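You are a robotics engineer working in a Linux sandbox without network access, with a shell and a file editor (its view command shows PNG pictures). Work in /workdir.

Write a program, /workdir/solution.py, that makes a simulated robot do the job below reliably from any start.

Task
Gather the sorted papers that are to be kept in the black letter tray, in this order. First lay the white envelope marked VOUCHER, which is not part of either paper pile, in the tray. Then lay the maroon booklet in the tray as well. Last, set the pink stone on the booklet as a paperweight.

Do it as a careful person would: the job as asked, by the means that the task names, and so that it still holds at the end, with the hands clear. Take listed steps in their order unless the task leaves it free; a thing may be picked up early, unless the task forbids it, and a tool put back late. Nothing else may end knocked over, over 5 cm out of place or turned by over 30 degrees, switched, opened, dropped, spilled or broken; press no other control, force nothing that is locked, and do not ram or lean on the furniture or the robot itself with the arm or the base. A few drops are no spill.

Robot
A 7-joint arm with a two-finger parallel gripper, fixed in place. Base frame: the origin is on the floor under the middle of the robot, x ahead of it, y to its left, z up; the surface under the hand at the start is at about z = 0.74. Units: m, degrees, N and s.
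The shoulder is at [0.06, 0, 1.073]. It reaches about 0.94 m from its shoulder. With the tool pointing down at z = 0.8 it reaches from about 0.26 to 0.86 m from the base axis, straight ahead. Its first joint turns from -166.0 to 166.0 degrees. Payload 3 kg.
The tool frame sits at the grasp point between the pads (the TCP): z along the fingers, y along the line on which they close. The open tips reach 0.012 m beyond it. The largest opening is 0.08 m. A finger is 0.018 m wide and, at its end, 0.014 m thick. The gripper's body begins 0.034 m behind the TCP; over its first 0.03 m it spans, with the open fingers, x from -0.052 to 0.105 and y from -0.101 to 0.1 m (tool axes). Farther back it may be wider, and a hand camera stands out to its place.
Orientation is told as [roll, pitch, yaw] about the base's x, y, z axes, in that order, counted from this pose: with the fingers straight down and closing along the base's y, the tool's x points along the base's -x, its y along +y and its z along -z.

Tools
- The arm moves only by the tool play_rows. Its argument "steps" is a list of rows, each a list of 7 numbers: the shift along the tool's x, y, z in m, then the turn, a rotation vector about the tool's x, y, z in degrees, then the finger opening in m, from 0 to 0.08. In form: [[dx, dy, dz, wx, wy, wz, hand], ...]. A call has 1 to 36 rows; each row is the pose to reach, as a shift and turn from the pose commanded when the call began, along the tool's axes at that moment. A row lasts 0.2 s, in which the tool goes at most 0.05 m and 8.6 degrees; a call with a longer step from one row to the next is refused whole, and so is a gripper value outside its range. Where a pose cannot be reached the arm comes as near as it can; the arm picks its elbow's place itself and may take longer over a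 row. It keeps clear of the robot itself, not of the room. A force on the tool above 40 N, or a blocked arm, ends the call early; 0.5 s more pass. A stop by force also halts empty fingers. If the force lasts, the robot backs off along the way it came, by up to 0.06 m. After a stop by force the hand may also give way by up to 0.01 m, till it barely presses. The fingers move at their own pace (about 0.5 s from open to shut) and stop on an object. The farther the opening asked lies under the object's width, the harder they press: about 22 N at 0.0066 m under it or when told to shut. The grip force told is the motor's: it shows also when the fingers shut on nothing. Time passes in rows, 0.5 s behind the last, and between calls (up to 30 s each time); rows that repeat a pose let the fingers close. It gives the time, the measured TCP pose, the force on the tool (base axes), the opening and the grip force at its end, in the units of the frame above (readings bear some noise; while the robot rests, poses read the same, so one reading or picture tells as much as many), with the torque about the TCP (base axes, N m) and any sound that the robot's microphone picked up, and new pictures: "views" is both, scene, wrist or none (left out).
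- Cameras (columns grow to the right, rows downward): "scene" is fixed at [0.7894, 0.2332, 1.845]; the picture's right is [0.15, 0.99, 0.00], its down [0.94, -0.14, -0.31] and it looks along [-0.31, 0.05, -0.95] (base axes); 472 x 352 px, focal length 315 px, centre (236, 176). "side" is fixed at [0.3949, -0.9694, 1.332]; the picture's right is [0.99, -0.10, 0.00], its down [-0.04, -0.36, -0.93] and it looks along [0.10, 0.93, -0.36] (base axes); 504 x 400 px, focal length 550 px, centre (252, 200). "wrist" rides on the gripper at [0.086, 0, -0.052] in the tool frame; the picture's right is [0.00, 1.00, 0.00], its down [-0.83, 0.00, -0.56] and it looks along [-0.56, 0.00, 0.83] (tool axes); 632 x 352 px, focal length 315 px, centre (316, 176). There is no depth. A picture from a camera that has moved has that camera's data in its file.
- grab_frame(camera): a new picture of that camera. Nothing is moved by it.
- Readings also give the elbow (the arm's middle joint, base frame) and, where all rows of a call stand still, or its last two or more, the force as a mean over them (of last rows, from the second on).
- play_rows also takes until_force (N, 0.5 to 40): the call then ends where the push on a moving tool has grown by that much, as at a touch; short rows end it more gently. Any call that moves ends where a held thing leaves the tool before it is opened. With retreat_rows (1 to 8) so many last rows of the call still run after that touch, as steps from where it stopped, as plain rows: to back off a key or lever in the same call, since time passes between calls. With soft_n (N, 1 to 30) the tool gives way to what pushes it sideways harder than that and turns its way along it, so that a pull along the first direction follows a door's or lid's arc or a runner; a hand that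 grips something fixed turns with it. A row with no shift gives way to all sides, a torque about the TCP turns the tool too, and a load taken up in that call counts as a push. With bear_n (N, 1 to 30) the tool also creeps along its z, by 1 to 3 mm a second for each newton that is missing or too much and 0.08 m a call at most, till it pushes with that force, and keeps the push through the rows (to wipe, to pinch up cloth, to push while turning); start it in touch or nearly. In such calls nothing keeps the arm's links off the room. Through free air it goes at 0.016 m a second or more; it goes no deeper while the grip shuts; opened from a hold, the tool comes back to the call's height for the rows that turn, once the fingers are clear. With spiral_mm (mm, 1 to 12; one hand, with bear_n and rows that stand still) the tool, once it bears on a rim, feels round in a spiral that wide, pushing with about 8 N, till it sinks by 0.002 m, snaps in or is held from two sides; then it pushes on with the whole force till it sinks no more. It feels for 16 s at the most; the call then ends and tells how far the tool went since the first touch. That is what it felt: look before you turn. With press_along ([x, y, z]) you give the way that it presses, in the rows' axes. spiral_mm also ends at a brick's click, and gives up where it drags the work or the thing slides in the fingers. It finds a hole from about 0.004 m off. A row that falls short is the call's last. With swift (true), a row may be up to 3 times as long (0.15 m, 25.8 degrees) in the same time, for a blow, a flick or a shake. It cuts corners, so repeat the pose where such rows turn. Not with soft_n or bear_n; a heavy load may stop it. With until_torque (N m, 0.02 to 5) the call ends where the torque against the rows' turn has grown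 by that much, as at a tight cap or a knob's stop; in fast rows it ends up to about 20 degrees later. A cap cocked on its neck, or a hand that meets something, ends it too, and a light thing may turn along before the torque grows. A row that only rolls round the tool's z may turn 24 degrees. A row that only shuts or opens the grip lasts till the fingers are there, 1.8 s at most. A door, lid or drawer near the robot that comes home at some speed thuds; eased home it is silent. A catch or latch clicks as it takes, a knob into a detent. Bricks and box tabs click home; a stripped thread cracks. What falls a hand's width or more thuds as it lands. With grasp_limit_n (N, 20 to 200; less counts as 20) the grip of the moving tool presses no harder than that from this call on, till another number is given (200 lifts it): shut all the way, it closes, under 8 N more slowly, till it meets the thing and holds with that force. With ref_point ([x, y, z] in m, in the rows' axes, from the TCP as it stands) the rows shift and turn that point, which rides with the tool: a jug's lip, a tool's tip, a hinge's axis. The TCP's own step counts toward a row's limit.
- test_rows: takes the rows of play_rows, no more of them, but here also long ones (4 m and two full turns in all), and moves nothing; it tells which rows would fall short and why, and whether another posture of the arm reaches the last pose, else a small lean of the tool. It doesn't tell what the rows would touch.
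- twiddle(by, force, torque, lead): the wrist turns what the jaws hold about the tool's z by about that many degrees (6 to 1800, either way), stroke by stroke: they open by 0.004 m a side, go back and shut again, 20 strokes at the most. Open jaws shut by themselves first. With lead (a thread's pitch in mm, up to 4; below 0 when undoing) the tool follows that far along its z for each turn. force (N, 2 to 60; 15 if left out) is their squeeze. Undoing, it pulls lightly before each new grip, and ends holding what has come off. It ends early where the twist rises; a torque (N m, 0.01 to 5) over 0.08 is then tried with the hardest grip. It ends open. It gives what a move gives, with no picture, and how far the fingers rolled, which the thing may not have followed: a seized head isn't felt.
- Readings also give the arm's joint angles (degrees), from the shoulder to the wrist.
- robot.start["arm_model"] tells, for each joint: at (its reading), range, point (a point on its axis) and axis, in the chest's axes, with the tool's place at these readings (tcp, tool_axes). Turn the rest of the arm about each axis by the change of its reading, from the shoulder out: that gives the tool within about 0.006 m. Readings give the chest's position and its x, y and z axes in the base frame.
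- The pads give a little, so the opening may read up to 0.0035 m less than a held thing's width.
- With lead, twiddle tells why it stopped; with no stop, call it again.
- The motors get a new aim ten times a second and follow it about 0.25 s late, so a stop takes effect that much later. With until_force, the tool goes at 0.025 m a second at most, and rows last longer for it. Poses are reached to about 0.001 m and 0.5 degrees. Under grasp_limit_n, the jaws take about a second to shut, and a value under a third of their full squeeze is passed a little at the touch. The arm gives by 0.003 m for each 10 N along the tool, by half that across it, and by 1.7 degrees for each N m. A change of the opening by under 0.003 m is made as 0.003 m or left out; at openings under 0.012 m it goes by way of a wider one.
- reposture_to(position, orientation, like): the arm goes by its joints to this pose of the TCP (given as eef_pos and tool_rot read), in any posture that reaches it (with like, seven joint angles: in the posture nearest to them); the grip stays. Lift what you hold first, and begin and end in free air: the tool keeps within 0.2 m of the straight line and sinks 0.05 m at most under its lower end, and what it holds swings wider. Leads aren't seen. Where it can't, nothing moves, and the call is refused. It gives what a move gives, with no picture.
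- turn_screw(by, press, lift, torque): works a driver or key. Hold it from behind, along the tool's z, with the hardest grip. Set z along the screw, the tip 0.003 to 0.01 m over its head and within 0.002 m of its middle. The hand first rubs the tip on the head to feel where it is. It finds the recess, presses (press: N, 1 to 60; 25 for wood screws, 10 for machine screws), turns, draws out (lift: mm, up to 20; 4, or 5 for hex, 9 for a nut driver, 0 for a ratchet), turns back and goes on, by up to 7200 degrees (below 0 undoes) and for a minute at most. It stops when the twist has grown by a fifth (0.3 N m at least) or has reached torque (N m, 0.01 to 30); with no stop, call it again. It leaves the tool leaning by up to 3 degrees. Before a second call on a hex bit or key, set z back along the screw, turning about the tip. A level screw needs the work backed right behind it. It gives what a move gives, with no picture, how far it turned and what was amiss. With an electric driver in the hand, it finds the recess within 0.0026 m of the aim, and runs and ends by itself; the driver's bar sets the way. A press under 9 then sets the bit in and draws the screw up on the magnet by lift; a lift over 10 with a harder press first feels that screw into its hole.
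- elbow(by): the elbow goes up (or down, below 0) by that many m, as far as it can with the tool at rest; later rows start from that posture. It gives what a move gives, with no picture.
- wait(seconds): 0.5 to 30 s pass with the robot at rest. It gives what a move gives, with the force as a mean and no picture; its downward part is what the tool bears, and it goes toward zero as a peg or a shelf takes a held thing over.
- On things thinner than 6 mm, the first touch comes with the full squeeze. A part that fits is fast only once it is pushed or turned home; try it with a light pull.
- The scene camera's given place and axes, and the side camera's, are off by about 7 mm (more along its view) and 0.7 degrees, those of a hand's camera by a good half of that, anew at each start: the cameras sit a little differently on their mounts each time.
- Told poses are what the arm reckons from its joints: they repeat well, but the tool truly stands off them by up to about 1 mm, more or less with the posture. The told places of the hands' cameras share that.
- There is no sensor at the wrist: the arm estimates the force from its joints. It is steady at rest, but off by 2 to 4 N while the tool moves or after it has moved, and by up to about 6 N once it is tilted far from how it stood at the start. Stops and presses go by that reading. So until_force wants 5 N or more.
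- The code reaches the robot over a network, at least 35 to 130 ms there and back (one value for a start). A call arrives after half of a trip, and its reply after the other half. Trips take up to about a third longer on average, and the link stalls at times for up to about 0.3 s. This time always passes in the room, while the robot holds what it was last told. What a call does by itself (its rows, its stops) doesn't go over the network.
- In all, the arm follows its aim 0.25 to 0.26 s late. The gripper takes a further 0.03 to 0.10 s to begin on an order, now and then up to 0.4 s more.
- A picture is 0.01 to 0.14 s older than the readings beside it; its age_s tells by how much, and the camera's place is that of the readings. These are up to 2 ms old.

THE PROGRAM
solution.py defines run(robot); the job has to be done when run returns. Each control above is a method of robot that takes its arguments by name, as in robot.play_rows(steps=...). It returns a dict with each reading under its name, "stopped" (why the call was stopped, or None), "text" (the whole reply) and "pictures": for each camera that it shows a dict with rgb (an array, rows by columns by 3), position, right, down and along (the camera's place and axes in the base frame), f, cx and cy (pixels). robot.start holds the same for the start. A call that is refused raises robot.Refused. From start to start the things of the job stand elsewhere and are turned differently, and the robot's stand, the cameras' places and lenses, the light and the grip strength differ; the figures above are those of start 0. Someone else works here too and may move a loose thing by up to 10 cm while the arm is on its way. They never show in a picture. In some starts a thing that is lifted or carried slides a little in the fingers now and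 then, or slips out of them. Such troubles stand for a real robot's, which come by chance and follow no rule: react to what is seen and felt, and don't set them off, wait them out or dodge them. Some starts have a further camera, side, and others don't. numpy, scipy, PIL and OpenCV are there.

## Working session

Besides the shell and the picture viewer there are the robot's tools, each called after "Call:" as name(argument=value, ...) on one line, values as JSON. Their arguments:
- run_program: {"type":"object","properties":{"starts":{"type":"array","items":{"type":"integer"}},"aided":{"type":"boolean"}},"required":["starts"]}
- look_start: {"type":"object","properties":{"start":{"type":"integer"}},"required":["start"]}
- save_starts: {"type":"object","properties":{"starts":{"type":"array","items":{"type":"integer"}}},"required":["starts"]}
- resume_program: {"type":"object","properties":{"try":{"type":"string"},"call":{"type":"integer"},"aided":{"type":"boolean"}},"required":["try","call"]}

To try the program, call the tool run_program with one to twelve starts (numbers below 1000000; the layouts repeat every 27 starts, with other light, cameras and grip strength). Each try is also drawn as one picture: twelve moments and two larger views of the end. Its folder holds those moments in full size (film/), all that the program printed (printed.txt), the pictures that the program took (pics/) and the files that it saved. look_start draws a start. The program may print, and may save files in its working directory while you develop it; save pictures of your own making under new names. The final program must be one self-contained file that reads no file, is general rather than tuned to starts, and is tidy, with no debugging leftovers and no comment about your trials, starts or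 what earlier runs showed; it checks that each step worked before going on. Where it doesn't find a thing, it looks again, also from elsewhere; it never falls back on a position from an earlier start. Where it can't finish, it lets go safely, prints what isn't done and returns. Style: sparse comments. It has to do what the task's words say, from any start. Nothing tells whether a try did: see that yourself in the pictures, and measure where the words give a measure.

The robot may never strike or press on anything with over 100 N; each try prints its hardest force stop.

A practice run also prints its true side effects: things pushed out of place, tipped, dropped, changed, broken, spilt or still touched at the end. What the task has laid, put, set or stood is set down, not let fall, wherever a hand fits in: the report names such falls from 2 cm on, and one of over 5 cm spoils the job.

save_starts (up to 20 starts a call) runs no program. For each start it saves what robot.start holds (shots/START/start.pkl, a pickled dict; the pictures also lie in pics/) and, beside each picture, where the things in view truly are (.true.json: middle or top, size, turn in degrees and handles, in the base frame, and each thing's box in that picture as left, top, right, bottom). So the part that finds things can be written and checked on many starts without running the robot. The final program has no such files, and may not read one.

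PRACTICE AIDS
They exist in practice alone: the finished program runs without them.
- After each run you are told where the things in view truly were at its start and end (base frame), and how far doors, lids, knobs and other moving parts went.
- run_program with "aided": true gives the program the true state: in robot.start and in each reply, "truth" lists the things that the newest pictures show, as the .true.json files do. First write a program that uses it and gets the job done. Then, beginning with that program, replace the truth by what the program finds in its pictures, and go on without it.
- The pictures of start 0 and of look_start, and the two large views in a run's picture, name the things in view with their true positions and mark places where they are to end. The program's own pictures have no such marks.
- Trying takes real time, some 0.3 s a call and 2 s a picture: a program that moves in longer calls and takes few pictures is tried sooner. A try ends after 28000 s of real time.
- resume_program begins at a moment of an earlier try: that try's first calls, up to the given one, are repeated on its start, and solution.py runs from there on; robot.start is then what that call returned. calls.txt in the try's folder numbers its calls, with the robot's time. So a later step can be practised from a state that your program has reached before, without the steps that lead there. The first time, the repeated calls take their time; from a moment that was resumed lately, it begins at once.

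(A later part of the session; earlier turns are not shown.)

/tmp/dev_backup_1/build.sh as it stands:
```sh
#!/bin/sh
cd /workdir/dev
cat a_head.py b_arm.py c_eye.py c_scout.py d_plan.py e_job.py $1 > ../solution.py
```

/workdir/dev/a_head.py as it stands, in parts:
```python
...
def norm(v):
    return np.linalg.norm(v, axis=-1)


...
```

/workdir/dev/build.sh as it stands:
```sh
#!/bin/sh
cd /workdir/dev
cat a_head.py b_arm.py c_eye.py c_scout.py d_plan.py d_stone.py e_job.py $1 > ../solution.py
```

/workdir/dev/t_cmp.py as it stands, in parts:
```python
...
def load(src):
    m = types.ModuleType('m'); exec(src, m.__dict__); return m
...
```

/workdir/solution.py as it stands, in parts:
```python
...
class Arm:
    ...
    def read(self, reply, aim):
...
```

```bash
cd /workdir && grep -v -E "find booklet|find_tray|feel|~|carry" runs/076_start207/log.txt | cut -c1-150 | head -50; tail -32 runs/069_*/solution.py | head -12; ls -d runs/06[689]* runs/071*; head -3 runs/069*/calls.txt; cat runs/069*/printed.txt
```

```text
 find_stone -> [-0.213  0.346] foot 0.741 tilt 147 err [0.7 0.5 0.6] -2 pics 4 #20
   plan [  0.371   0.606   0.775 -15.      5.     36.807] [  0.655   0.088   0.773 -20.      0.     36.807]
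 move_stone [-0.213  0.346] foot 0.741 tilt 147 -> True w 0.0801 q [ 36.  28. -23. 124. -20.  25.  -4.] #33
 find_stone -> [0.356 0.18 ] foot 0.740 tilt 136 err [-0.1 -0.7  0.5] 0 pics 3 #48
   plan [  0.652   0.083   0.771  15.    -15.     51.007] [  0.654   0.09    0.777 -25.     25.     51.007]
 move_stone [0.356 0.18 ] foot 0.740 tilt 136 -> True w 0.0801 q [ 57.  42. -40. 110. -12.  45. -25.] #61
 find_stone -> [0.351 0.188] foot 0.740 tilt 102 err [0.4 0.  1.4] -1 pics 3 #80
   plan [ 0.652  0.098  0.775 20.    30.    27.81 ] [  0.657   0.093   0.775 -20.    -20.     -2.19 ]
 move_stone [0.351 0.188] foot 0.740 tilt 102 -> True w 0.0796 q [ 58.  35. -43. 127. -11.  17.  39.] #93
 find_stone -> [0.343 0.189] foot 0.740 tilt 0 err [ 0.1 -0.9  0.3] 0 pics 2 #106
   plan [ 0.65   0.099  0.766  0.    10.    25.553] [ 0.359  0.33   0.776  0.    10.    45.553]
     STOP #117 stopped in row 7: the held thing left the tool; the commanded pose is now the measured one
 move_stone [0.343 0.189] foot 0.740 tilt 0 -> False w 0.0798 q [ 24.  26. -14. 104.   4.  60. -18.] #119
 find_stone -> [0.397 0.166] foot 0.740 tilt 83 err [ 0.2 -0.1  1.8] 4 pics 3 #135
   plan [ 0.673  0.046  0.776 20.    25.    -3.827] [  0.655   0.091   0.778 -25.    -20.     -3.827]
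 move_stone [0.397 0.166] foot 0.740 tilt 83 -> True w 0.0801 q [ 61.  36. -45. 124. -16.  24.  46.] #148
 find_stone -> [0.355 0.191] foot 0.740 tilt 0 err [-0.1 -0.2  0. ] 0 pics 2 #163
   plan [ 0.66   0.092  0.766  0.    10.    21.718] [ 0.358  0.331  0.776  0.    10.    41.718]
 move_stone [0.355 0.191] foot 0.740 tilt 0 -> True w 0.0798 q [ 49.  12.  -1. 139.   2.  39.   5.] #178
 find_stone -> [-0.026  0.144] foot 0.753 tilt 0 err [ 1.7 -0.6  3. ] 0 pics 2 #185
    s.tint, s.mount = np.array([0.9617354869842529, 1.021639347076416, 1.0170178413391113]), np.array([-0.0024641429543041833, 0.0021603224864266486, 0.004948804443425483, -0.001538444688741504, -0.0018130961174971337, 0.0016166739705672341])
    try:
        s.spots[BOOKLET] = s.find_tray()
        go(job)
    except GiveUp as e:
        job.let_go(); print('GAVE UP', e)
def go(job):
    arm, scout = job.arm, job.scout
    first = scout.find_stone().centre[:2]
    carry = Job.carry_stone
    for f in FRACTIONS:
        end = scout.find(BOOKLET, True).centre
runs/066_start167
runs/068_start184
runs/069_start173
runs/071_start184
1 3.2 s play_rows
2 3.2 s grab_frame
3 3.4 s grab_frame
0.12 calls 35 tilt 0 [0.337, 0.382, 0.778]
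0.3 calls 123 tilt 0 [0.338, 0.379, 0.778]
0.4 calls 186 tilt 0 [0.341, 0.383, 0.778]
0.5 calls 282 tilt 0 [0.342, 0.38, 0.778]
0.62 calls 31 tilt 0 [0.34, 0.38, 0.778]
0.7 calls 30 tilt 0 [0.343, 0.38, 0.778]
```

```bash
cd /workdir && ls -d runs/*start173 runs/*start184; grep -n "lay booklet\|find_stone\|find booklet" runs/063_start173/log.txt | tail -8 | cut -c1-140; tail -3 runs/069*/solution.py; python3 dev/mkresume.py 063_start173 y_drop.py; echo 'FRACTIONS = (0.2, 0.33, 0.42, 0.5, 0.56, 0.66, 0.36, 0.46)' >> solution.py; grep -c . runs/069*/calls.txt
```

```text
runs/063_start173
runs/063_start184
runs/068_start184
runs/069_start173
runs/070_start184
runs/071_start184
32: find booklet -> [0.496 0.026] -1  pics 1 #143
34: find booklet -> [0.497 0.019] -1  pics 1 #152
37: lay booklet -> True w 0.0796 q [ 45.  37.  15.  92. -12.  98. -91.] #169
39: find booklet -> [-0.076  0.169] 20  pics 1 #173
40: find_stone -> [-0.353  0.456] foot 0.774 tilt 0  pics 3 #180
41: find booklet -> [-0.078  0.168] 20  pics 1 #183
48: find_stone -> [-0.078  0.168] foot 0.749 tilt 0  pics 4 #204
49: find booklet -> [-0.077  0.167] 20  pics 1 #206
        print(f, 'calls', arm.robot.n - n, 'tilt', t['tilt'], t['centre'])
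    arm.move(arm.raised(HIGH_Z))
FRACTIONS=(0.12,0.3,0.4,0.5,0.62,0.7)
995
```

Call:
resume_program(try="063_start173", call=173, aided=true)

```text
start 173: the program ran to its end; ended at 1478 s after 746 calls; force stops 0; side effects: none; picture: runs/077_start173/film.png
truly, at the start (base frame, m): voucher envelope middle [0.713, 0.004, 0.741], turned -124.0 degrees; letter tray top [0.358, 0.421, 0.744], turned 155.0 degrees; maroon booklet middle [0.654, 0.192, 0.742], turned -55.0 degrees; rose quartz stone middle [0.348, 0.782, 0.803], turned -40.0 degrees; letter tray middle [0.358, 0.421, 0.773], turned 155.0 degrees; navy box lid middle [0.254, 0.772, 0.759], turned -47.0 degrees; dried starfish middle [0.24, 0.797, 0.783], turned 3.0 degrees; navy keepsake box middle [0.254, 0.772, 0.755], turned -47.0 degrees; note sheet middle [0.454, 0.647, 0.74], its own corners [[0.366, 0.667, 0.74], [0.402, 0.574, 0.74], [0.542, 0.627, 0.74], [0.506, 0.721, 0.74]], 100% lying open
truly, at the end (base frame, m): voucher envelope middle [0.341, 0.409, 0.745], turned 160.0 degrees; letter tray top [0.348, 0.434, 0.744], turned 159.0 degrees; maroon booklet middle [0.329, 0.363, 0.747], turned 78.0 degrees; rose quartz stone middle [0.331, 0.36, 0.778], turned 69.0 degrees; letter tray middle [0.348, 0.434, 0.772], turned 159.0 degrees
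truly, parts that move: button of the front black pen slides from 0 (shut) to 6 (open) mm: -0 at the start, -0 to -0 on the way, -0 at the end; top pages of the notebook turns from 0 (shut) to 178 (open) degrees: -0 at the start, -0 to -0 on the way, -0 at the end; near louvred closet door turns from 0 (shut) to 75 (open) degrees: 0 at the start, 0 to 0 on the way, 0 at the end; button of the rear black pen slides from 0 (shut) to 6 (open) mm: -0 at the start, -0 to -0 on the way, -0 at the end; button of the side black pen slides from 0 (shut) to 6 (open) mm: -0 at the start, -0 to -0 on the way, -0 at the end; button of the blue pen slides from 0 (shut) to 6 (open) mm: -0 at the start, -0 to -0 on the way, -0 at the end
0.2 calls 139 tilt 0 [0.342, 0.384, 0.778]
0.33 calls 35 tilt 0 [0.342, 0.385, 0.778]
0.42 calls 94 tilt 1 [0.317, 0.327, 0.778]
0.5 calls 31 tilt 1 [0.321, 0.33, 0.778]
0.56 calls 32 tilt 0 [0.321, 0.338, 0.778]
0.66 calls 29 tilt 0 [0.317, 0.337, 0.778]
0.36 calls 143 tilt 1 [0.328, 0.355, 0.778]
0.46 calls 33 tilt 1 [0.331, 0.36, 0.778]
```

```bash
cd /workdir && cat runs/077_*/printed.txt; grep -E "find_stone|DROPPED|drag|still|STOP|plan None" runs/077_*/log.txt | cut -c1-130 | head -90
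```

```text
0.2 calls 139 tilt 0 [0.342, 0.384, 0.778]
0.33 calls 35 tilt 0 [0.342, 0.385, 0.778]
0.42 calls 94 tilt 1 [0.317, 0.327, 0.778]
0.5 calls 31 tilt 1 [0.321, 0.33, 0.778]
0.56 calls 32 tilt 0 [0.321, 0.338, 0.778]
0.66 calls 29 tilt 0 [0.317, 0.337, 0.778]
0.36 calls 143 tilt 1 [0.328, 0.355, 0.778]
0.46 calls 33 tilt 1 [0.331, 0.36, 0.778]
 find_stone -> [-0.353  0.456] foot 0.774 tilt 0 err [ 2.  -1.8 -0.6] 0 pics 4 #23
 find_stone -> [-0.353  0.456] foot 0.774 tilt 0 err [ 1.8 -1.9 -1. ] 0 pics 2 #32
 ==== DROPPED 0.2 [-0.298  0.398]
 find_stone -> [-0.217  0.383] foot 0.741 tilt 134 err [ 1.2 -1.8  1.4] -3 pics 3 #56
 find_stone -> [0.312 0.187] foot 0.740 tilt 136 err [ 0.3 -0.1 -0.3] -0 pics 3 #79
 find_stone -> [0.297 0.122] foot 0.740 tilt 128 err [-1.1 -1.2 -0.1] 0 pics 3 #108
 find_stone -> [0.313 0.186] foot 0.740 tilt 85 err [-0.6 -0.6  0.5] -0 pics 5 #135
 find_stone -> [0.313 0.189] foot 0.740 tilt 0 err [-0.4 -1.8  0. ] 0 pics 2 #161
 find_stone -> [-0.078  0.168] foot 0.751 tilt 0 err [-0.  -0.4  1.2] 0 pics 2 #181
 find_stone -> [-0.078  0.168] foot 0.751 tilt 0 err [ 0.4 -0.4  1.2] 0 pics 5 #192
 ==== DROPPED 0.33 [-0.262  0.361]
 find_stone -> [-0.181  0.439] foot 0.740 tilt 0 err [ 2. -1. -1.] 0 pics 3 #217
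 find_stone -> [-0.079  0.169] foot 0.752 tilt 0 err [-0.1 -0.2  1.6] 0 pics 4 #240
 find_stone -> [-0.079  0.169] foot 0.751 tilt 0 err [-0.2 -0.2  0.7] 0 pics 4 #250
 ==== DROPPED 0.42 [-0.237  0.335]
 find_stone -> [-0.086  0.168] foot 0.746 tilt 79 err [ 0.1 -0.3 -0. ] -2 pics 12 #287
 find_stone -> [0.334 0.209] foot 0.740 tilt 79 err [ 0.5 -1.3  1. ] -0 pics 3 #311
 find_stone -> [0.314 0.191] foot 0.740 tilt 0 err [-0.4 -1.2  0. ] 0 pics 2 #334
 find_stone -> [-0.053  0.116] foot 0.751 tilt 0 err [1.4 0.7 0.7] -1 pics 3 #355
 find_stone -> [-0.053  0.116] foot 0.751 tilt 0 err [1.5 0.7 1. ] -1 pics 4 #367
 ==== DROPPED 0.5 [-0.204  0.286]
 find_stone -> [-0.196  0.283] foot 0.747 tilt 0 err [ 1.3 -2.   3.3] 0 pics 2 #388
 find_stone -> [-0.053  0.114] foot 0.751 tilt 0 err [ 0.1 -0.6  1. ] -1 pics 2 #409
 find_stone -> [-0.053  0.114] foot 0.751 tilt 0 err [ 0.1 -0.7  1. ] -1 pics 5 #420
 ==== DROPPED 0.56 [-0.185  0.266]
 find_stone -> [-0.188  0.273] foot 0.745 tilt 0 err [ 0.6 -2.1  1.1] 0 pics 2 #440
 find_stone -> [-0.056  0.119] foot 0.751 tilt 0 err [-0.1 -0.8  1.5] 0 pics 3 #463
 find_stone -> [-0.056  0.119] foot 0.752 tilt 0 err [-0.3 -0.8  1.9] 0 pics 2 #471
 ==== DROPPED 0.66 [-0.156  0.234]
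 find_stone -> [-0.16   0.235] foot 0.744 tilt 0 err [ 0.6 -1.  -0.1] 0 pics 2 #490
 find_stone -> [-0.055  0.121] foot 0.751 tilt 0 err [ 1.4 -1.   0.8] 0 pics 2 #511
 find_stone -> [-0.056  0.121] foot 0.751 tilt 0 err [ 1.4 -0.9  1. ] 0 pics 4 #521
   plan None None
   drag_stone [-0.056  0.121] foot 0.751 tilt 0 -> None  #527
 find_stone -> [-0.066  0.148] foot 0.750 tilt 0 err [ 1.2 -1.1  0.1] 0 pics 3 #533
 ==== DROPPED 0.36 [-0.246  0.335]
 find_stone -> [-0.14  0.46] foot 0.740 tilt 135 err [ 1.4 -1.8  0.3] -1 pics 11 #571
 find_stone -> [0.319 0.187] foot 0.740 tilt 137 err [-0.  -1.   0.5] 1 pics 3 #594
 find_stone -> [0.336 0.183] foot 0.740 tilt 135 err [ 0.7 -0.7  0.4] -1 pics 3 #618
 find_stone -> [0.305 0.175] foot 0.740 tilt 77 err [ 0.1 -0.9  1.2] -2 pics 3 #644
 find_stone -> [0.309 0.18 ] foot 0.740 tilt 0 err [ 0.5 -0.3  0. ] 0 pics 2 #666
 find_stone -> [-0.066  0.143] foot 0.752 tilt 0 err [1.2 0.1 2.4] -1 pics 5 #689
 find_stone -> [-0.066  0.143] foot 0.752 tilt 0 err [1.2 0.4 2.4] -1 pics 3 #698
 ==== DROPPED 0.46 [-0.222  0.313]
 find_stone -> [-0.206  0.303] foot 0.747 tilt 0 err [ 1.4 -1.4  3. ] 0 pics 4 #721
 find_stone -> [-0.069  0.143] foot 0.751 tilt 0 err [ 0.  -0.6  0.9] -1 pics 2 #743
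```

```bash
cd /workdir && dev/build.sh && awk 'length>120' solution.py; grep -n -i -E "truth|pickle|open\(|trace|FRACTIONS" solution.py; python3 - <<'E'
import ast, re
s = open('/workdir/solution.py').read(); t = ast.parse(s)
names = [n.name for n in ast.walk(t) if isinstance(n, (ast.FunctionDef, ast.ClassDef))] + [n.id for n in ast.walk(t) if isinstance(n, ast.Name) and isinstance(n.ctx, ast.Store)] + [n.attr for n in ast.walk(t) if isinstance(n, ast.Attribute) and isinstance(n.ctx, ast.Store)]
print('used once:', sorted({n for n in names if len(re.findall(r'\b%s\b' % n, s)) < 2}))
E
md5sum solution.py; cp solution.py dev/final_078.py
```

```text
used once: ['run']
9143c7601c3345c7d0fa4fd6805c83c7  solution.py
```

Call:
run_program(starts=[212,213,214,215,216,217,218,219,220,221,222,223])

```text
start 212: the program ran to its end; ended at 326 s after 223 calls; force stops 0; side effects: none; picture: runs/078_start212/film.png
truly, at the start (base frame, m): voucher envelope middle [0.753, -0.145, 0.741], turned -10.0 degrees; letter tray top [0.482, 0.269, 0.744], turned -48.0 degrees; maroon booklet middle [0.627, 0.056, 0.742], turned 139.0 degrees; rose quartz stone middle [0.312, 0.746, 0.803], turned -40.0 degrees
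truly, at the end (base frame, m): voucher envelope middle [0.453, 0.243, 0.745], turned 132.0 degrees; letter tray top [0.482, 0.269, 0.744], turned -48.0 degrees; maroon booklet middle [0.448, 0.237, 0.747], turned 42.0 degrees; rose quartz stone middle [0.446, 0.235, 0.778], turned -50.0 degrees; letter tray middle [0.482, 0.269, 0.772], turned -48.0 degrees
truly, parts that move: button of the front black pen slides from 0 (shut) to 6 (open) mm: -0 at the start, -0 to -0 on the way, -0 at the end; button of the side black pen slides from 0 (shut) to 6 (open) mm: -0 at the start, -0 to -0 on the way, -0 at the end; button of the rear black pen slides from 0 (shut) to 6 (open) mm: -0 at the start, -0 to -0 on the way, -0 at the end; button of the blue pen slides from 0 (shut) to 6 (open) mm: -0 at the start, -0 to -0 on the way, -0 at the end; closet side desk drawer slides from 0 (shut) to 300 (open) mm: 0 at the start, 0 to 0 on the way, 0 at the end; top pages of the notebook turns from 0 (shut) to 178 (open) degrees: -0 at the start, -0 to -0 on the way, -0 at the end; near louvred closet door turns from 0 (shut) to 75 (open) degrees: 0 at the start, 0 to 0 on the way, 0 at the end

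start 213: the program ran to its end; ended at 294 s after 268 calls; force stops 0; side effects: none; picture: runs/078_start213/film.png
truly, at the start (base frame, m): voucher envelope middle [0.697, -0.109, 0.741], turned -64.0 degrees; letter tray top [0.393, 0.328, 0.744], turned -58.0 degrees; maroon booklet middle [0.766, 0.063, 0.742], turned -131.0 degrees; rose quartz stone middle [0.383, 0.746, 0.803], turned -40.0 degrees; letter tray middle [0.393, 0.328, 0.772], turned -58.0 degrees
truly, at the end (base frame, m): voucher envelope middle [0.362, 0.312, 0.745], turned 122.0 degrees; letter tray top [0.393, 0.328, 0.744], turned -58.0 degrees; maroon booklet middle [0.353, 0.308, 0.747], turned 32.0 degrees; rose quartz stone middle [0.348, 0.31, 0.778], turned -120.0 degrees; letter tray middle [0.393, 0.328, 0.772], turned -58.0 degrees
truly, parts that move: button of the front black pen slides from 0 (shut) to 6 (open) mm: -0 at the start, -0 to -0 on the way, -0 at the end; button of the rear black pen slides from 0 (shut) to 6 (open) mm: -0 at the start, -0 to -0 on the way, -0 at the end; button of the side black pen slides from 0 (shut) to 6 (open) mm: -0 at the start, -0 to -0 on the way, -0 at the end; button of the blue pen slides from 0 (shut) to 6 (open) mm: -0 at the start, -0 to -0 on the way, -0 at the end; top pages of the notebook turns from 0 (shut) to 178 (open) degrees: -0 at the start, -0 to -0 on the way, -0 at the end; near louvred closet door turns from 0 (shut) to 75 (open) degrees: 0 at the start, 0 to 0 on the way, 0 at the end

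start 214: the program ran to its end; ended at 251 s after 143 calls; force stops 0; side effects: none; picture: runs/078_start214/film.png
truly, at the start (base frame, m): voucher envelope middle [0.801, -0.172, 0.741], turned 130.0 degrees; letter tray top [0.348, 0.303, 0.744], turned -84.0 degrees; maroon booklet middle [0.589, 0.054, 0.742], turned 42.0 degrees; rose quartz stone middle [0.348, 0.711, 0.803], turned -40.0 degrees
truly, at the end (base frame, m): voucher envelope middle [0.303, 0.3, 0.745], turned -84.0 degrees; letter tray top [0.348, 0.303, 0.744], turned -84.0 degrees; maroon booklet middle [0.296, 0.3, 0.747], turned -174.0 degrees; rose quartz stone middle [0.296, 0.299, 0.778], turned 0.0 degrees; letter tray middle [0.348, 0.303, 0.772], turned -84.0 degrees
truly, parts that move: button of the front black pen slides from 0 (shut) to 6 (open) mm: -0 at the start, -0 to -0 on the way, -0 at the end; button of the side black pen slides from 0 (shut) to 6 (open) mm: -0 at the start, -0 to -0 on the way, -0 at the end; button of the blue pen slides from 0 (shut) to 6 (open) mm: -0 at the start, -0 to -0 on the way, -0 at the end; top pages of the notebook turns from 0 (shut) to 178 (open) degrees: -0 at the start, -0 to -0 on the way, -0 at the end; near louvred closet door turns from 0 (shut) to 75 (open) degrees: 0 at the start, 0 to 0 on the way, 0 at the end

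start 215: the program ran to its end; ended at 291 s after 260 calls; force stops 0; side effects: none; picture: runs/078_start215/film.png
truly, at the start (base frame, m): voucher envelope middle [0.854, -0.084, 0.741], turned 137.0 degrees; letter tray top [0.411, 0.253, 0.744], turned -147.0 degrees; maroon booklet middle [0.704, 0.112, 0.742], turned 116.0 degrees; rose quartz stone middle [0.383, 0.746, 0.803], turned -40.0 degrees; letter tray middle [0.411, 0.253, 0.772], turned -147.0 degrees
truly, at the end (base frame, m): voucher envelope middle [0.385, 0.293, 0.745], turned -148.0 degrees; letter tray top [0.411, 0.253, 0.744], turned -147.0 degrees; maroon booklet middle [0.384, 0.301, 0.747], turned 122.0 degrees; rose quartz stone middle [0.382, 0.304, 0.778], turned -150.0 degrees; letter tray middle [0.411, 0.253, 0.772], turned -147.0 degrees
truly, parts that move: button of the front black pen slides from 0 (shut) to 6 (open) mm: -0 at the start, -0 to -0 on the way, -0 at the end; button of the side black pen slides from 0 (shut) to 6 (open) mm: -0 at the start, -0 to -0 on the way, -0 at the end; button of the blue pen slides from 0 (shut) to 6 (open) mm: -0 at the start, -0 to -0 on the way, -0 at the end; button of the rear black pen slides from 0 (shut) to 6 (open) mm: -0 at the start, -0 to -0 on the way, -0 at the end; top pages of the notebook turns from 0 (shut) to 178 (open) degrees: -0 at the start, -0 to -0 on the way, -0 at the end; near louvred closet door turns from 0 (shut) to 75 (open) degrees: 0 at the start, 0 to 0 on the way, 0 at the end

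start 216: the program ran to its end; ended at 350 s after 194 calls; force stops 0; side effects: none; picture: runs/078_start216/film.png
truly, at the start (base frame, m): voucher envelope middle [0.741, -0.017, 0.741], turned -117.0 degrees; letter tray top [0.332, 0.426, 0.744], turned -42.0 degrees; maroon booklet middle [0.624, 0.16, 0.742], turned -107.0 degrees; rose quartz stone middle [0.277, 0.782, 0.803], turned -40.0 degrees; letter tray middle [0.332, 0.426, 0.773], turned -42.0 degrees; green highlighter cap middle [0.888, 0.188, 0.847], turned -118.0 degrees; teal marker cap middle [0.901, 0.226, 0.857], turned -119.0 degrees; button of the front black pen middle [0.906, 0.158, 0.867], slid to -0.0 (shut 0.0, open 0.006); button of the rear black pen middle [0.92, 0.235, 0.861], slid to -0.0 (shut 0.0, open 0.006); black pen middle [0.9, 0.188, 0.803], turned -145.0 degrees; stapled course notes middle [0.78, 0.454, 0.745], turned -43.0 degrees; green highlighter middle [0.903, 0.201, 0.802], turned -118.0 degrees; black pen middle [0.914, 0.184, 0.8], turned -164.0 degrees; bank notice envelope middle [0.813, 0.448, 0.76], turned -136.0 degrees; stapled loan statement middle [0.778, 0.473, 0.745], turned -47.0 degrees; black pen middle [0.927, 0.2, 0.8], turned -171.0 degrees
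truly, at the end (base frame, m): voucher envelope middle [0.303, 0.394, 0.745], turned 138.0 degrees; letter tray top [0.332, 0.426, 0.744], turned -42.0 degrees; maroon booklet middle [0.294, 0.387, 0.747], turned 48.0 degrees; rose quartz stone middle [0.292, 0.385, 0.778], turned -111.0 degrees; letter tray middle [0.332, 0.426, 0.772], turned -42.0 degrees
truly, parts that move: button of the front black pen slides from 0 (shut) to 6 (open) mm: -0 at the start, -0 to -0 on the way, -0 at the end; button of the rear black pen slides from 0 (shut) to 6 (open) mm: -0 at the start, -0 to -0 on the way, -0 at the end; button of the side black pen slides from 0 (shut) to 6 (open) mm: -0 at the start, -0 to -0 on the way, -0 at the end; button of the blue pen slides from 0 (shut) to 6 (open) mm: -0 at the start, -0 to -0 on the way, -0 at the end; closet side desk drawer slides from 0 (shut) to 300 (open) mm: 0 at the start, 0 to 0 on the way, 0 at the end; top pages of the notebook turns from 0 (shut) to 178 (open) degrees: -0 at the start, -0 to -0 on the way, -0 at the end; near louvred closet door turns from 0 (shut) to 75 (open) degrees: 0 at the start, 0 to 0 on the way, 0 at the end

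start 217: the program ran to its end; ended at 324 s after 210 calls; force stops 0; side effects: none; picture: runs/078_start217/film.png
truly, at the start (base frame, m): voucher envelope middle [0.796, 0.035, 0.741], turned 151.0 degrees; letter tray top [0.276, 0.371, 0.744], turned -135.0 degrees; maroon booklet middle [0.61, 0.151, 0.742], turned 126.0 degrees; rose quartz stone middle [0.312, 0.817, 0.803], turned -40.0 degrees; letter tray middle [0.276, 0.371, 0.772], turned -135.0 degrees
truly, at the end (base frame, m): voucher envelope middle [0.241, 0.405, 0.745], turned -135.0 degrees; letter tray top [0.276, 0.371, 0.744], turned -135.0 degrees; maroon booklet middle [0.237, 0.411, 0.747], turned 135.0 degrees; rose quartz stone middle [0.235, 0.414, 0.778], turned -130.0 degrees; letter tray middle [0.276, 0.371, 0.772], turned -135.0 degrees
truly, parts that move: button of the rear black pen slides from 0 (shut) to 6 (open) mm: -0 at the start, -0 to -0 on the way, -0 at the end; button of the front black pen slides from 0 (shut) to 6 (open) mm: -0 at the start, -0 to -0 on the way, -0 at the end; button of the side black pen slides from 0 (shut) to 6 (open) mm: -0 at the start, -0 to -0 on the way, -0 at the end; button of the blue pen slides from 0 (shut) to 6 (open) mm: -0 at the start, -0 to -0 on the way, -0 at the end; top pages of the notebook turns from 0 (shut) to 178 (open) degrees: -0 at the start, -0 to -0 on the way, -0 at the end; near louvred closet door turns from 0 (shut) to 75 (open) degrees: 0 at the start, 0 to 0 on the way, 0 at the end

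start 218: the program ran to its end; ended at 437 s after 235 calls; force stops 0; side effects: none; picture: runs/078_start218/film.png
truly, at the start (base frame, m): voucher envelope middle [0.691, -0.05, 0.741], turned 13.0 degrees; letter tray top [0.35, 0.245, 0.744], turned 21.0 degrees; maroon booklet middle [0.543, 0.051, 0.742], turned -45.0 degrees; rose quartz stone middle [0.312, 0.746, 0.803], turned -40.0 degrees; letter tray middle [0.35, 0.245, 0.772], turned 21.0 degrees
truly, at the end (base frame, m): voucher envelope middle [0.336, 0.29, 0.745], turned 21.0 degrees; letter tray top [0.35, 0.245, 0.744], turned 21.0 degrees; maroon booklet middle [0.332, 0.295, 0.747], turned 111.0 degrees; rose quartz stone middle [0.33, 0.299, 0.778], turned -157.0 degrees; letter tray middle [0.35, 0.245, 0.772], turned 21.0 degrees
truly, parts that move: button of the front black pen slides from 0 (shut) to 6 (open) mm: -0 at the start, -0 to -0 on the way, -0 at the end; button of the side black pen slides from 0 (shut) to 6 (open) mm: -0 at the start, -0 to -0 on the way, -0 at the end; button of the blue pen slides from 0 (shut) to 6 (open) mm: -0 at the start, -0 to -0 on the way, -0 at the end; top pages of the notebook turns from 0 (shut) to 178 (open) degrees: -0 at the start, -0 to -0 on the way, -0 at the end; near louvred closet door turns from 0 (shut) to 75 (open) degrees: 0 at the start, 0 to 0 on the way, 0 at the end

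start 219: the program ran to its end; ended at 439 s after 244 calls; force stops 1, the hardest at 40 N; side effects: none; picture: runs/078_start219/film.png
truly, at the start (base frame, m): voucher envelope middle [0.44, -0.506, 0.741], turned -177.0 degrees; letter tray top [0.426, 0.094, 0.744], turned 79.0 degrees; maroon booklet middle [0.365, -0.195, 0.742], turned 150.0 degrees; rose quartz stone middle [0.749, 0.407, 0.803], turned -85.0 degrees; letter tray middle [0.426, 0.094, 0.772], turned 79.0 degrees
truly, at the end (base frame, m): voucher envelope middle [0.384, 0.104, 0.745], turned 79.0 degrees; letter tray top [0.426, 0.094, 0.744], turned 79.0 degrees; maroon booklet middle [0.378, 0.108, 0.747], turned -11.0 degrees; rose quartz stone middle [0.377, 0.11, 0.778], turned 165.0 degrees; letter tray middle [0.426, 0.094, 0.772], turned 79.0 degrees
truly, parts that move: button of the front black pen slides from 0 (shut) to 6 (open) mm: -0 at the start, -0 to -0 on the way, -0 at the end; button of the side black pen slides from 0 (shut) to 6 (open) mm: -0 at the start, -0 to -0 on the way, -0 at the end; button of the rear black pen slides from 0 (shut) to 6 (open) mm: -0 at the start, -0 to -0 on the way, -0 at the end; button of the blue pen slides from 0 (shut) to 6 (open) mm: -0 at the start, -0 to -0 on the way, -0 at the end; top pages of the notebook turns from 0 (shut) to 178 (open) degrees: -0 at the start, -0 to -0 on the way, -0 at the end; near louvred closet door turns from 0 (shut) to 75 (open) degrees: 0 at the start, 0 to 0 on the way, 0 at the end

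start 220: the program ran to its end; ended at 336 s after 198 calls; force stops 0; side effects: none; picture: runs/078_start220/film.png
truly, at the start (base frame, m): voucher envelope middle [0.367, -0.534, 0.741], turned 81.0 degrees; letter tray top [0.445, 0.044, 0.744], turned 99.0 degrees; maroon booklet middle [0.31, -0.305, 0.742], turned -153.0 degrees; rose quartz stone middle [0.698, 0.307, 0.803], turned -85.0 degrees
truly, at the end (base frame, m): voucher envelope middle [0.404, 0.039, 0.745], turned -81.0 degrees; maroon booklet middle [0.396, 0.039, 0.747], turned 10.0 degrees; rose quartz stone middle [0.393, 0.038, 0.778], turned -85.0 degrees; letter tray middle [0.445, 0.044, 0.772], turned 99.0 degrees; note sheet middle [0.678, 0.137, 0.74], its own corners [[0.63, 0.213, 0.74], [0.589, 0.122, 0.74], [0.726, 0.06, 0.74], [0.767, 0.152, 0.74]], 100% lying open
truly, parts that move: button of the front black pen slides from 0 (shut) to 6 (open) mm: -0 at the start, -0 to -0 on the way, -0 at the end; button of the side black pen slides from 0 (shut) to 6 (open) mm: -0 at the start, -0 to -0 on the way, -0 at the end; button of the rear black pen slides from 0 (shut) to 6 (open) mm: -0 at the start, -0 to -0 on the way, -0 at the end; button of the blue pen slides from 0 (shut) to 6 (open) mm: -0 at the start, -0 to -0 on the way, -0 at the end; top pages of the notebook turns from 0 (shut) to 178 (open) degrees: -0 at the start, -0 to -0 on the way, -0 at the end; near louvred closet door turns from 0 (shut) to 75 (open) degrees: 0 at the start, 0 to 0 on the way, 0 at the end

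start 221: the program ran to its end; ended at 357 s after 193 calls; force stops 0; side effects: none; picture: runs/078_start221/film.png
truly, at the start (base frame, m): voucher envelope middle [0.669, -0.138, 0.741], turned 53.0 degrees; letter tray top [0.334, 0.355, 0.744], turned 142.0 degrees; maroon booklet middle [0.556, 0.021, 0.742], turned -139.0 degrees; rose quartz stone middle [0.312, 0.746, 0.803], turned -40.0 degrees; letter tray middle [0.334, 0.355, 0.773], turned 142.0 degrees
truly, at the end (base frame, m): voucher envelope middle [0.307, 0.322, 0.745], turned -38.0 degrees; letter tray top [0.334, 0.355, 0.744], turned 142.0 degrees; maroon booklet middle [0.3, 0.317, 0.747], turned 53.0 degrees; rose quartz stone middle [0.299, 0.317, 0.778], turned -130.0 degrees; letter tray middle [0.334, 0.355, 0.772], turned 142.0 degrees
truly, parts that move: button of the front black pen slides from 0 (shut) to 6 (open) mm: -0 at the start, -0 to -0 on the way, -0 at the end; button of the side black pen slides from 0 (shut) to 6 (open) mm: -0 at the start, -0 to -0 on the way, -0 at the end; button of the blue pen slides from 0 (shut) to 6 (open) mm: -0 at the start, -0 to -0 on the way, -0 at the end; top pages of the notebook turns from 0 (shut) to 178 (open) degrees: -0 at the start, -0 to -0 on the way, -0 at the end; near louvred closet door turns from 0 (shut) to 75 (open) degrees: 0 at the start, 0 to 0 on the way, 0 at the end

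start 222: the program ran to its end; ended at 673 s after 371 calls; force stops 0; side effects: none; picture: runs/078_start222/film.png
truly, at the start (base frame, m): voucher envelope middle [0.801, -0.077, 0.741], turned -26.0 degrees; letter tray top [0.341, 0.337, 0.744], turned 131.0 degrees; maroon booklet middle [0.528, 0.059, 0.742], turned 78.0 degrees; rose quartz stone middle [0.348, 0.782, 0.803], turned -40.0 degrees; letter tray middle [0.341, 0.337, 0.772], turned 131.0 degrees; navy box lid middle [0.254, 0.772, 0.759], turned -47.0 degrees; dried starfish middle [0.24, 0.797, 0.783], turned 3.0 degrees; note sheet middle [0.454, 0.647, 0.74], its own corners [[0.366, 0.667, 0.74], [0.402, 0.574, 0.74], [0.542, 0.627, 0.74], [0.506, 0.721, 0.74]], 100% lying open
truly, at the end (base frame, m): voucher envelope middle [0.31, 0.305, 0.745], turned 129.0 degrees; letter tray top [0.342, 0.311, 0.744], turned 128.0 degrees; maroon booklet middle [0.306, 0.3, 0.747], turned -141.0 degrees; rose quartz stone middle [0.303, 0.302, 0.778], turned -54.0 degrees; letter tray middle [0.342, 0.311, 0.772], turned 128.0 degrees
truly, parts that move: button of the front black pen slides from 0 (shut) to 6 (open) mm: -0 at the start, -0 to -0 on the way, -0 at the end; button of the rear black pen slides from 0 (shut) to 6 (open) mm: -0 at the start, -0 to -0 on the way, -0 at the end; button of the side black pen slides from 0 (shut) to 6 (open) mm: -0 at the start, -0 to -0 on the way, -0 at the end; button of the blue pen slides from 0 (shut) to 6 (open) mm: -0 at the start, -0 to -0 on the way, -0 at the end; top pages of the notebook turns from 0 (shut) to 178 (open) degrees: -0 at the start, -0 to -0 on the way, -0 at the end; near louvred closet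 door turns from 0 (shut) to 75 (open) degrees: 0 at the start, 0 to 0 on the way, 0 at the end

start 223: the program ran to its end; ended at 311 s after 169 calls; force stops 0; side effects: none; picture: runs/078_start223/film.png
truly, at the start (base frame, m): voucher envelope middle [0.762, -0.074, 0.741], turned 132.0 degrees; letter tray top [0.324, 0.39, 0.744], turned 35.0 degrees; maroon booklet middle [0.53, 0.192, 0.742], turned 135.0 degrees; rose quartz stone middle [0.312, 0.817, 0.803], turned -40.0 degrees; letter tray middle [0.324, 0.39, 0.772], turned 35.0 degrees; note sheet middle [0.418, 0.683, 0.74], its own corners [[0.33, 0.702, 0.74], [0.366, 0.609, 0.74], [0.506, 0.663, 0.74], [0.47, 0.756, 0.74]], 100% lying open
truly, at the end (base frame, m): voucher envelope middle [0.302, 0.431, 0.745], turned -145.0 degrees; letter tray top [0.324, 0.39, 0.744], turned 35.0 degrees; maroon booklet middle [0.298, 0.434, 0.747], turned 125.0 degrees; rose quartz stone middle [0.297, 0.437, 0.778], turned -150.0 degrees; letter tray middle [0.324, 0.39, 0.772], turned 35.0 degrees
truly, parts that move: button of the front black pen slides from 0 (shut) to 6 (open) mm: -0 at the start, -0 to -0 on the way, -0 at the end; button of the side black pen slides from 0 (shut) to 6 (open) mm: -0 at the start, -0 to -0 on the way, -0 at the end; button of the rear black pen slides from 0 (shut) to 6 (open) mm: -0 at the start, -0 to -0 on the way, -0 at the end; button of the blue pen slides from 0 (shut) to 6 (open) mm: -0 at the start, -0 to -0 on the way, -0 at the end; top pages of the notebook turns from 0 (shut) to 178 (open) degrees: -0 at the start, -0 to -0 on the way, -0 at the end; near louvred closet door turns from 0 (shut) to 75 (open)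 degrees: 0 at the start, 0 to 0 on the way, 0 at the end
```

View /workdir/runs/078_start222/film.png

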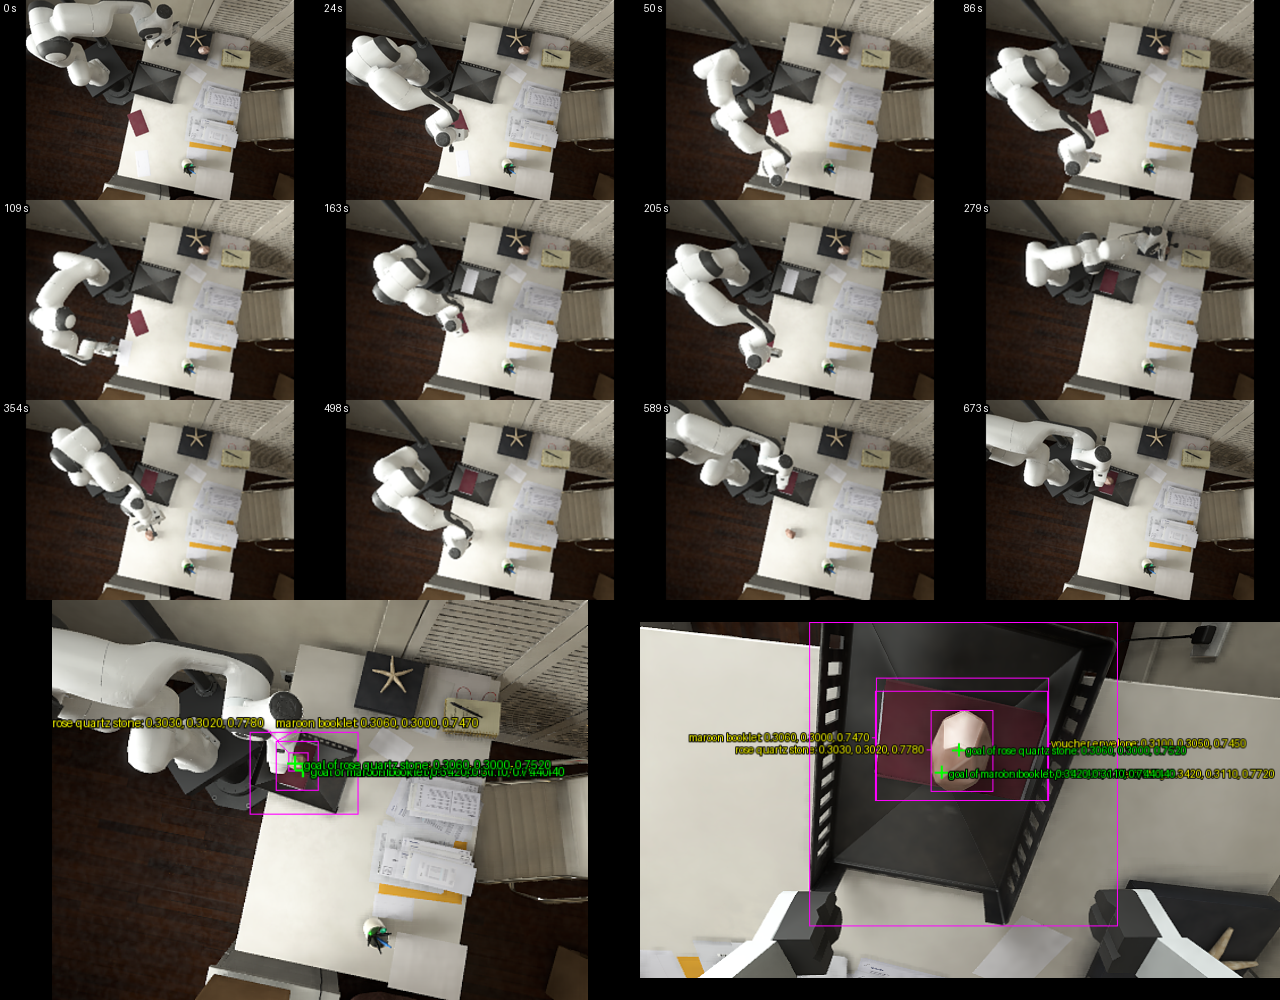

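```bash
cd /workdir && cat runs/078_*/printed.txt | head; python3 - <<'E'
import glob, json, cv2, numpy as np
fs = sorted(glob.glob('/workdir/runs/078_start222/pics/*_wrist.png'))
calls = [l.split() for l in open('/workdir/runs/078_start222/calls.txt')]
times = [c[1] for c in calls if c[3] == 'grab_frame']
allp = sorted(glob.glob('/workdir/runs/078_start222/pics/*.png'))
print(len(allp), len(times), allp[:4])
tiles, last = [], None
for f, t in zip(allp[len(allp) - len(times):], times):
    p = json.load(open(f[:-3] + 'json'))['position']
    if float(t) < 255 or float(t) > 470 or (last is not None and np.linalg.norm(np.subtract(p, last)) < 0.003): continue
    last = p; im = cv2.resize(cv2.imread(f), (316, 176)); cv2.putText(im, t, (4, 16), 0, 0.55, (0, 0, 255), 2); tiles.append(im)
tiles = tiles[:30]
while len(tiles) % 5: tiles.append(tiles[0] * 0)
cv2.imwrite('/workdir/dev/sv.png', np.vstack([np.hstack(tiles[k:k + 5]) for k in range(0, len(tiles), 5)]))
E
```

```text
90 87 ['/workdir/runs/078_start222/pics/000_scene.png', '/workdir/runs/078_start222/pics/000_side.png', '/workdir/runs/078_start222/pics/000_wrist.png', '/workdir/runs/078_start222/pics/002_wrist.png']
```

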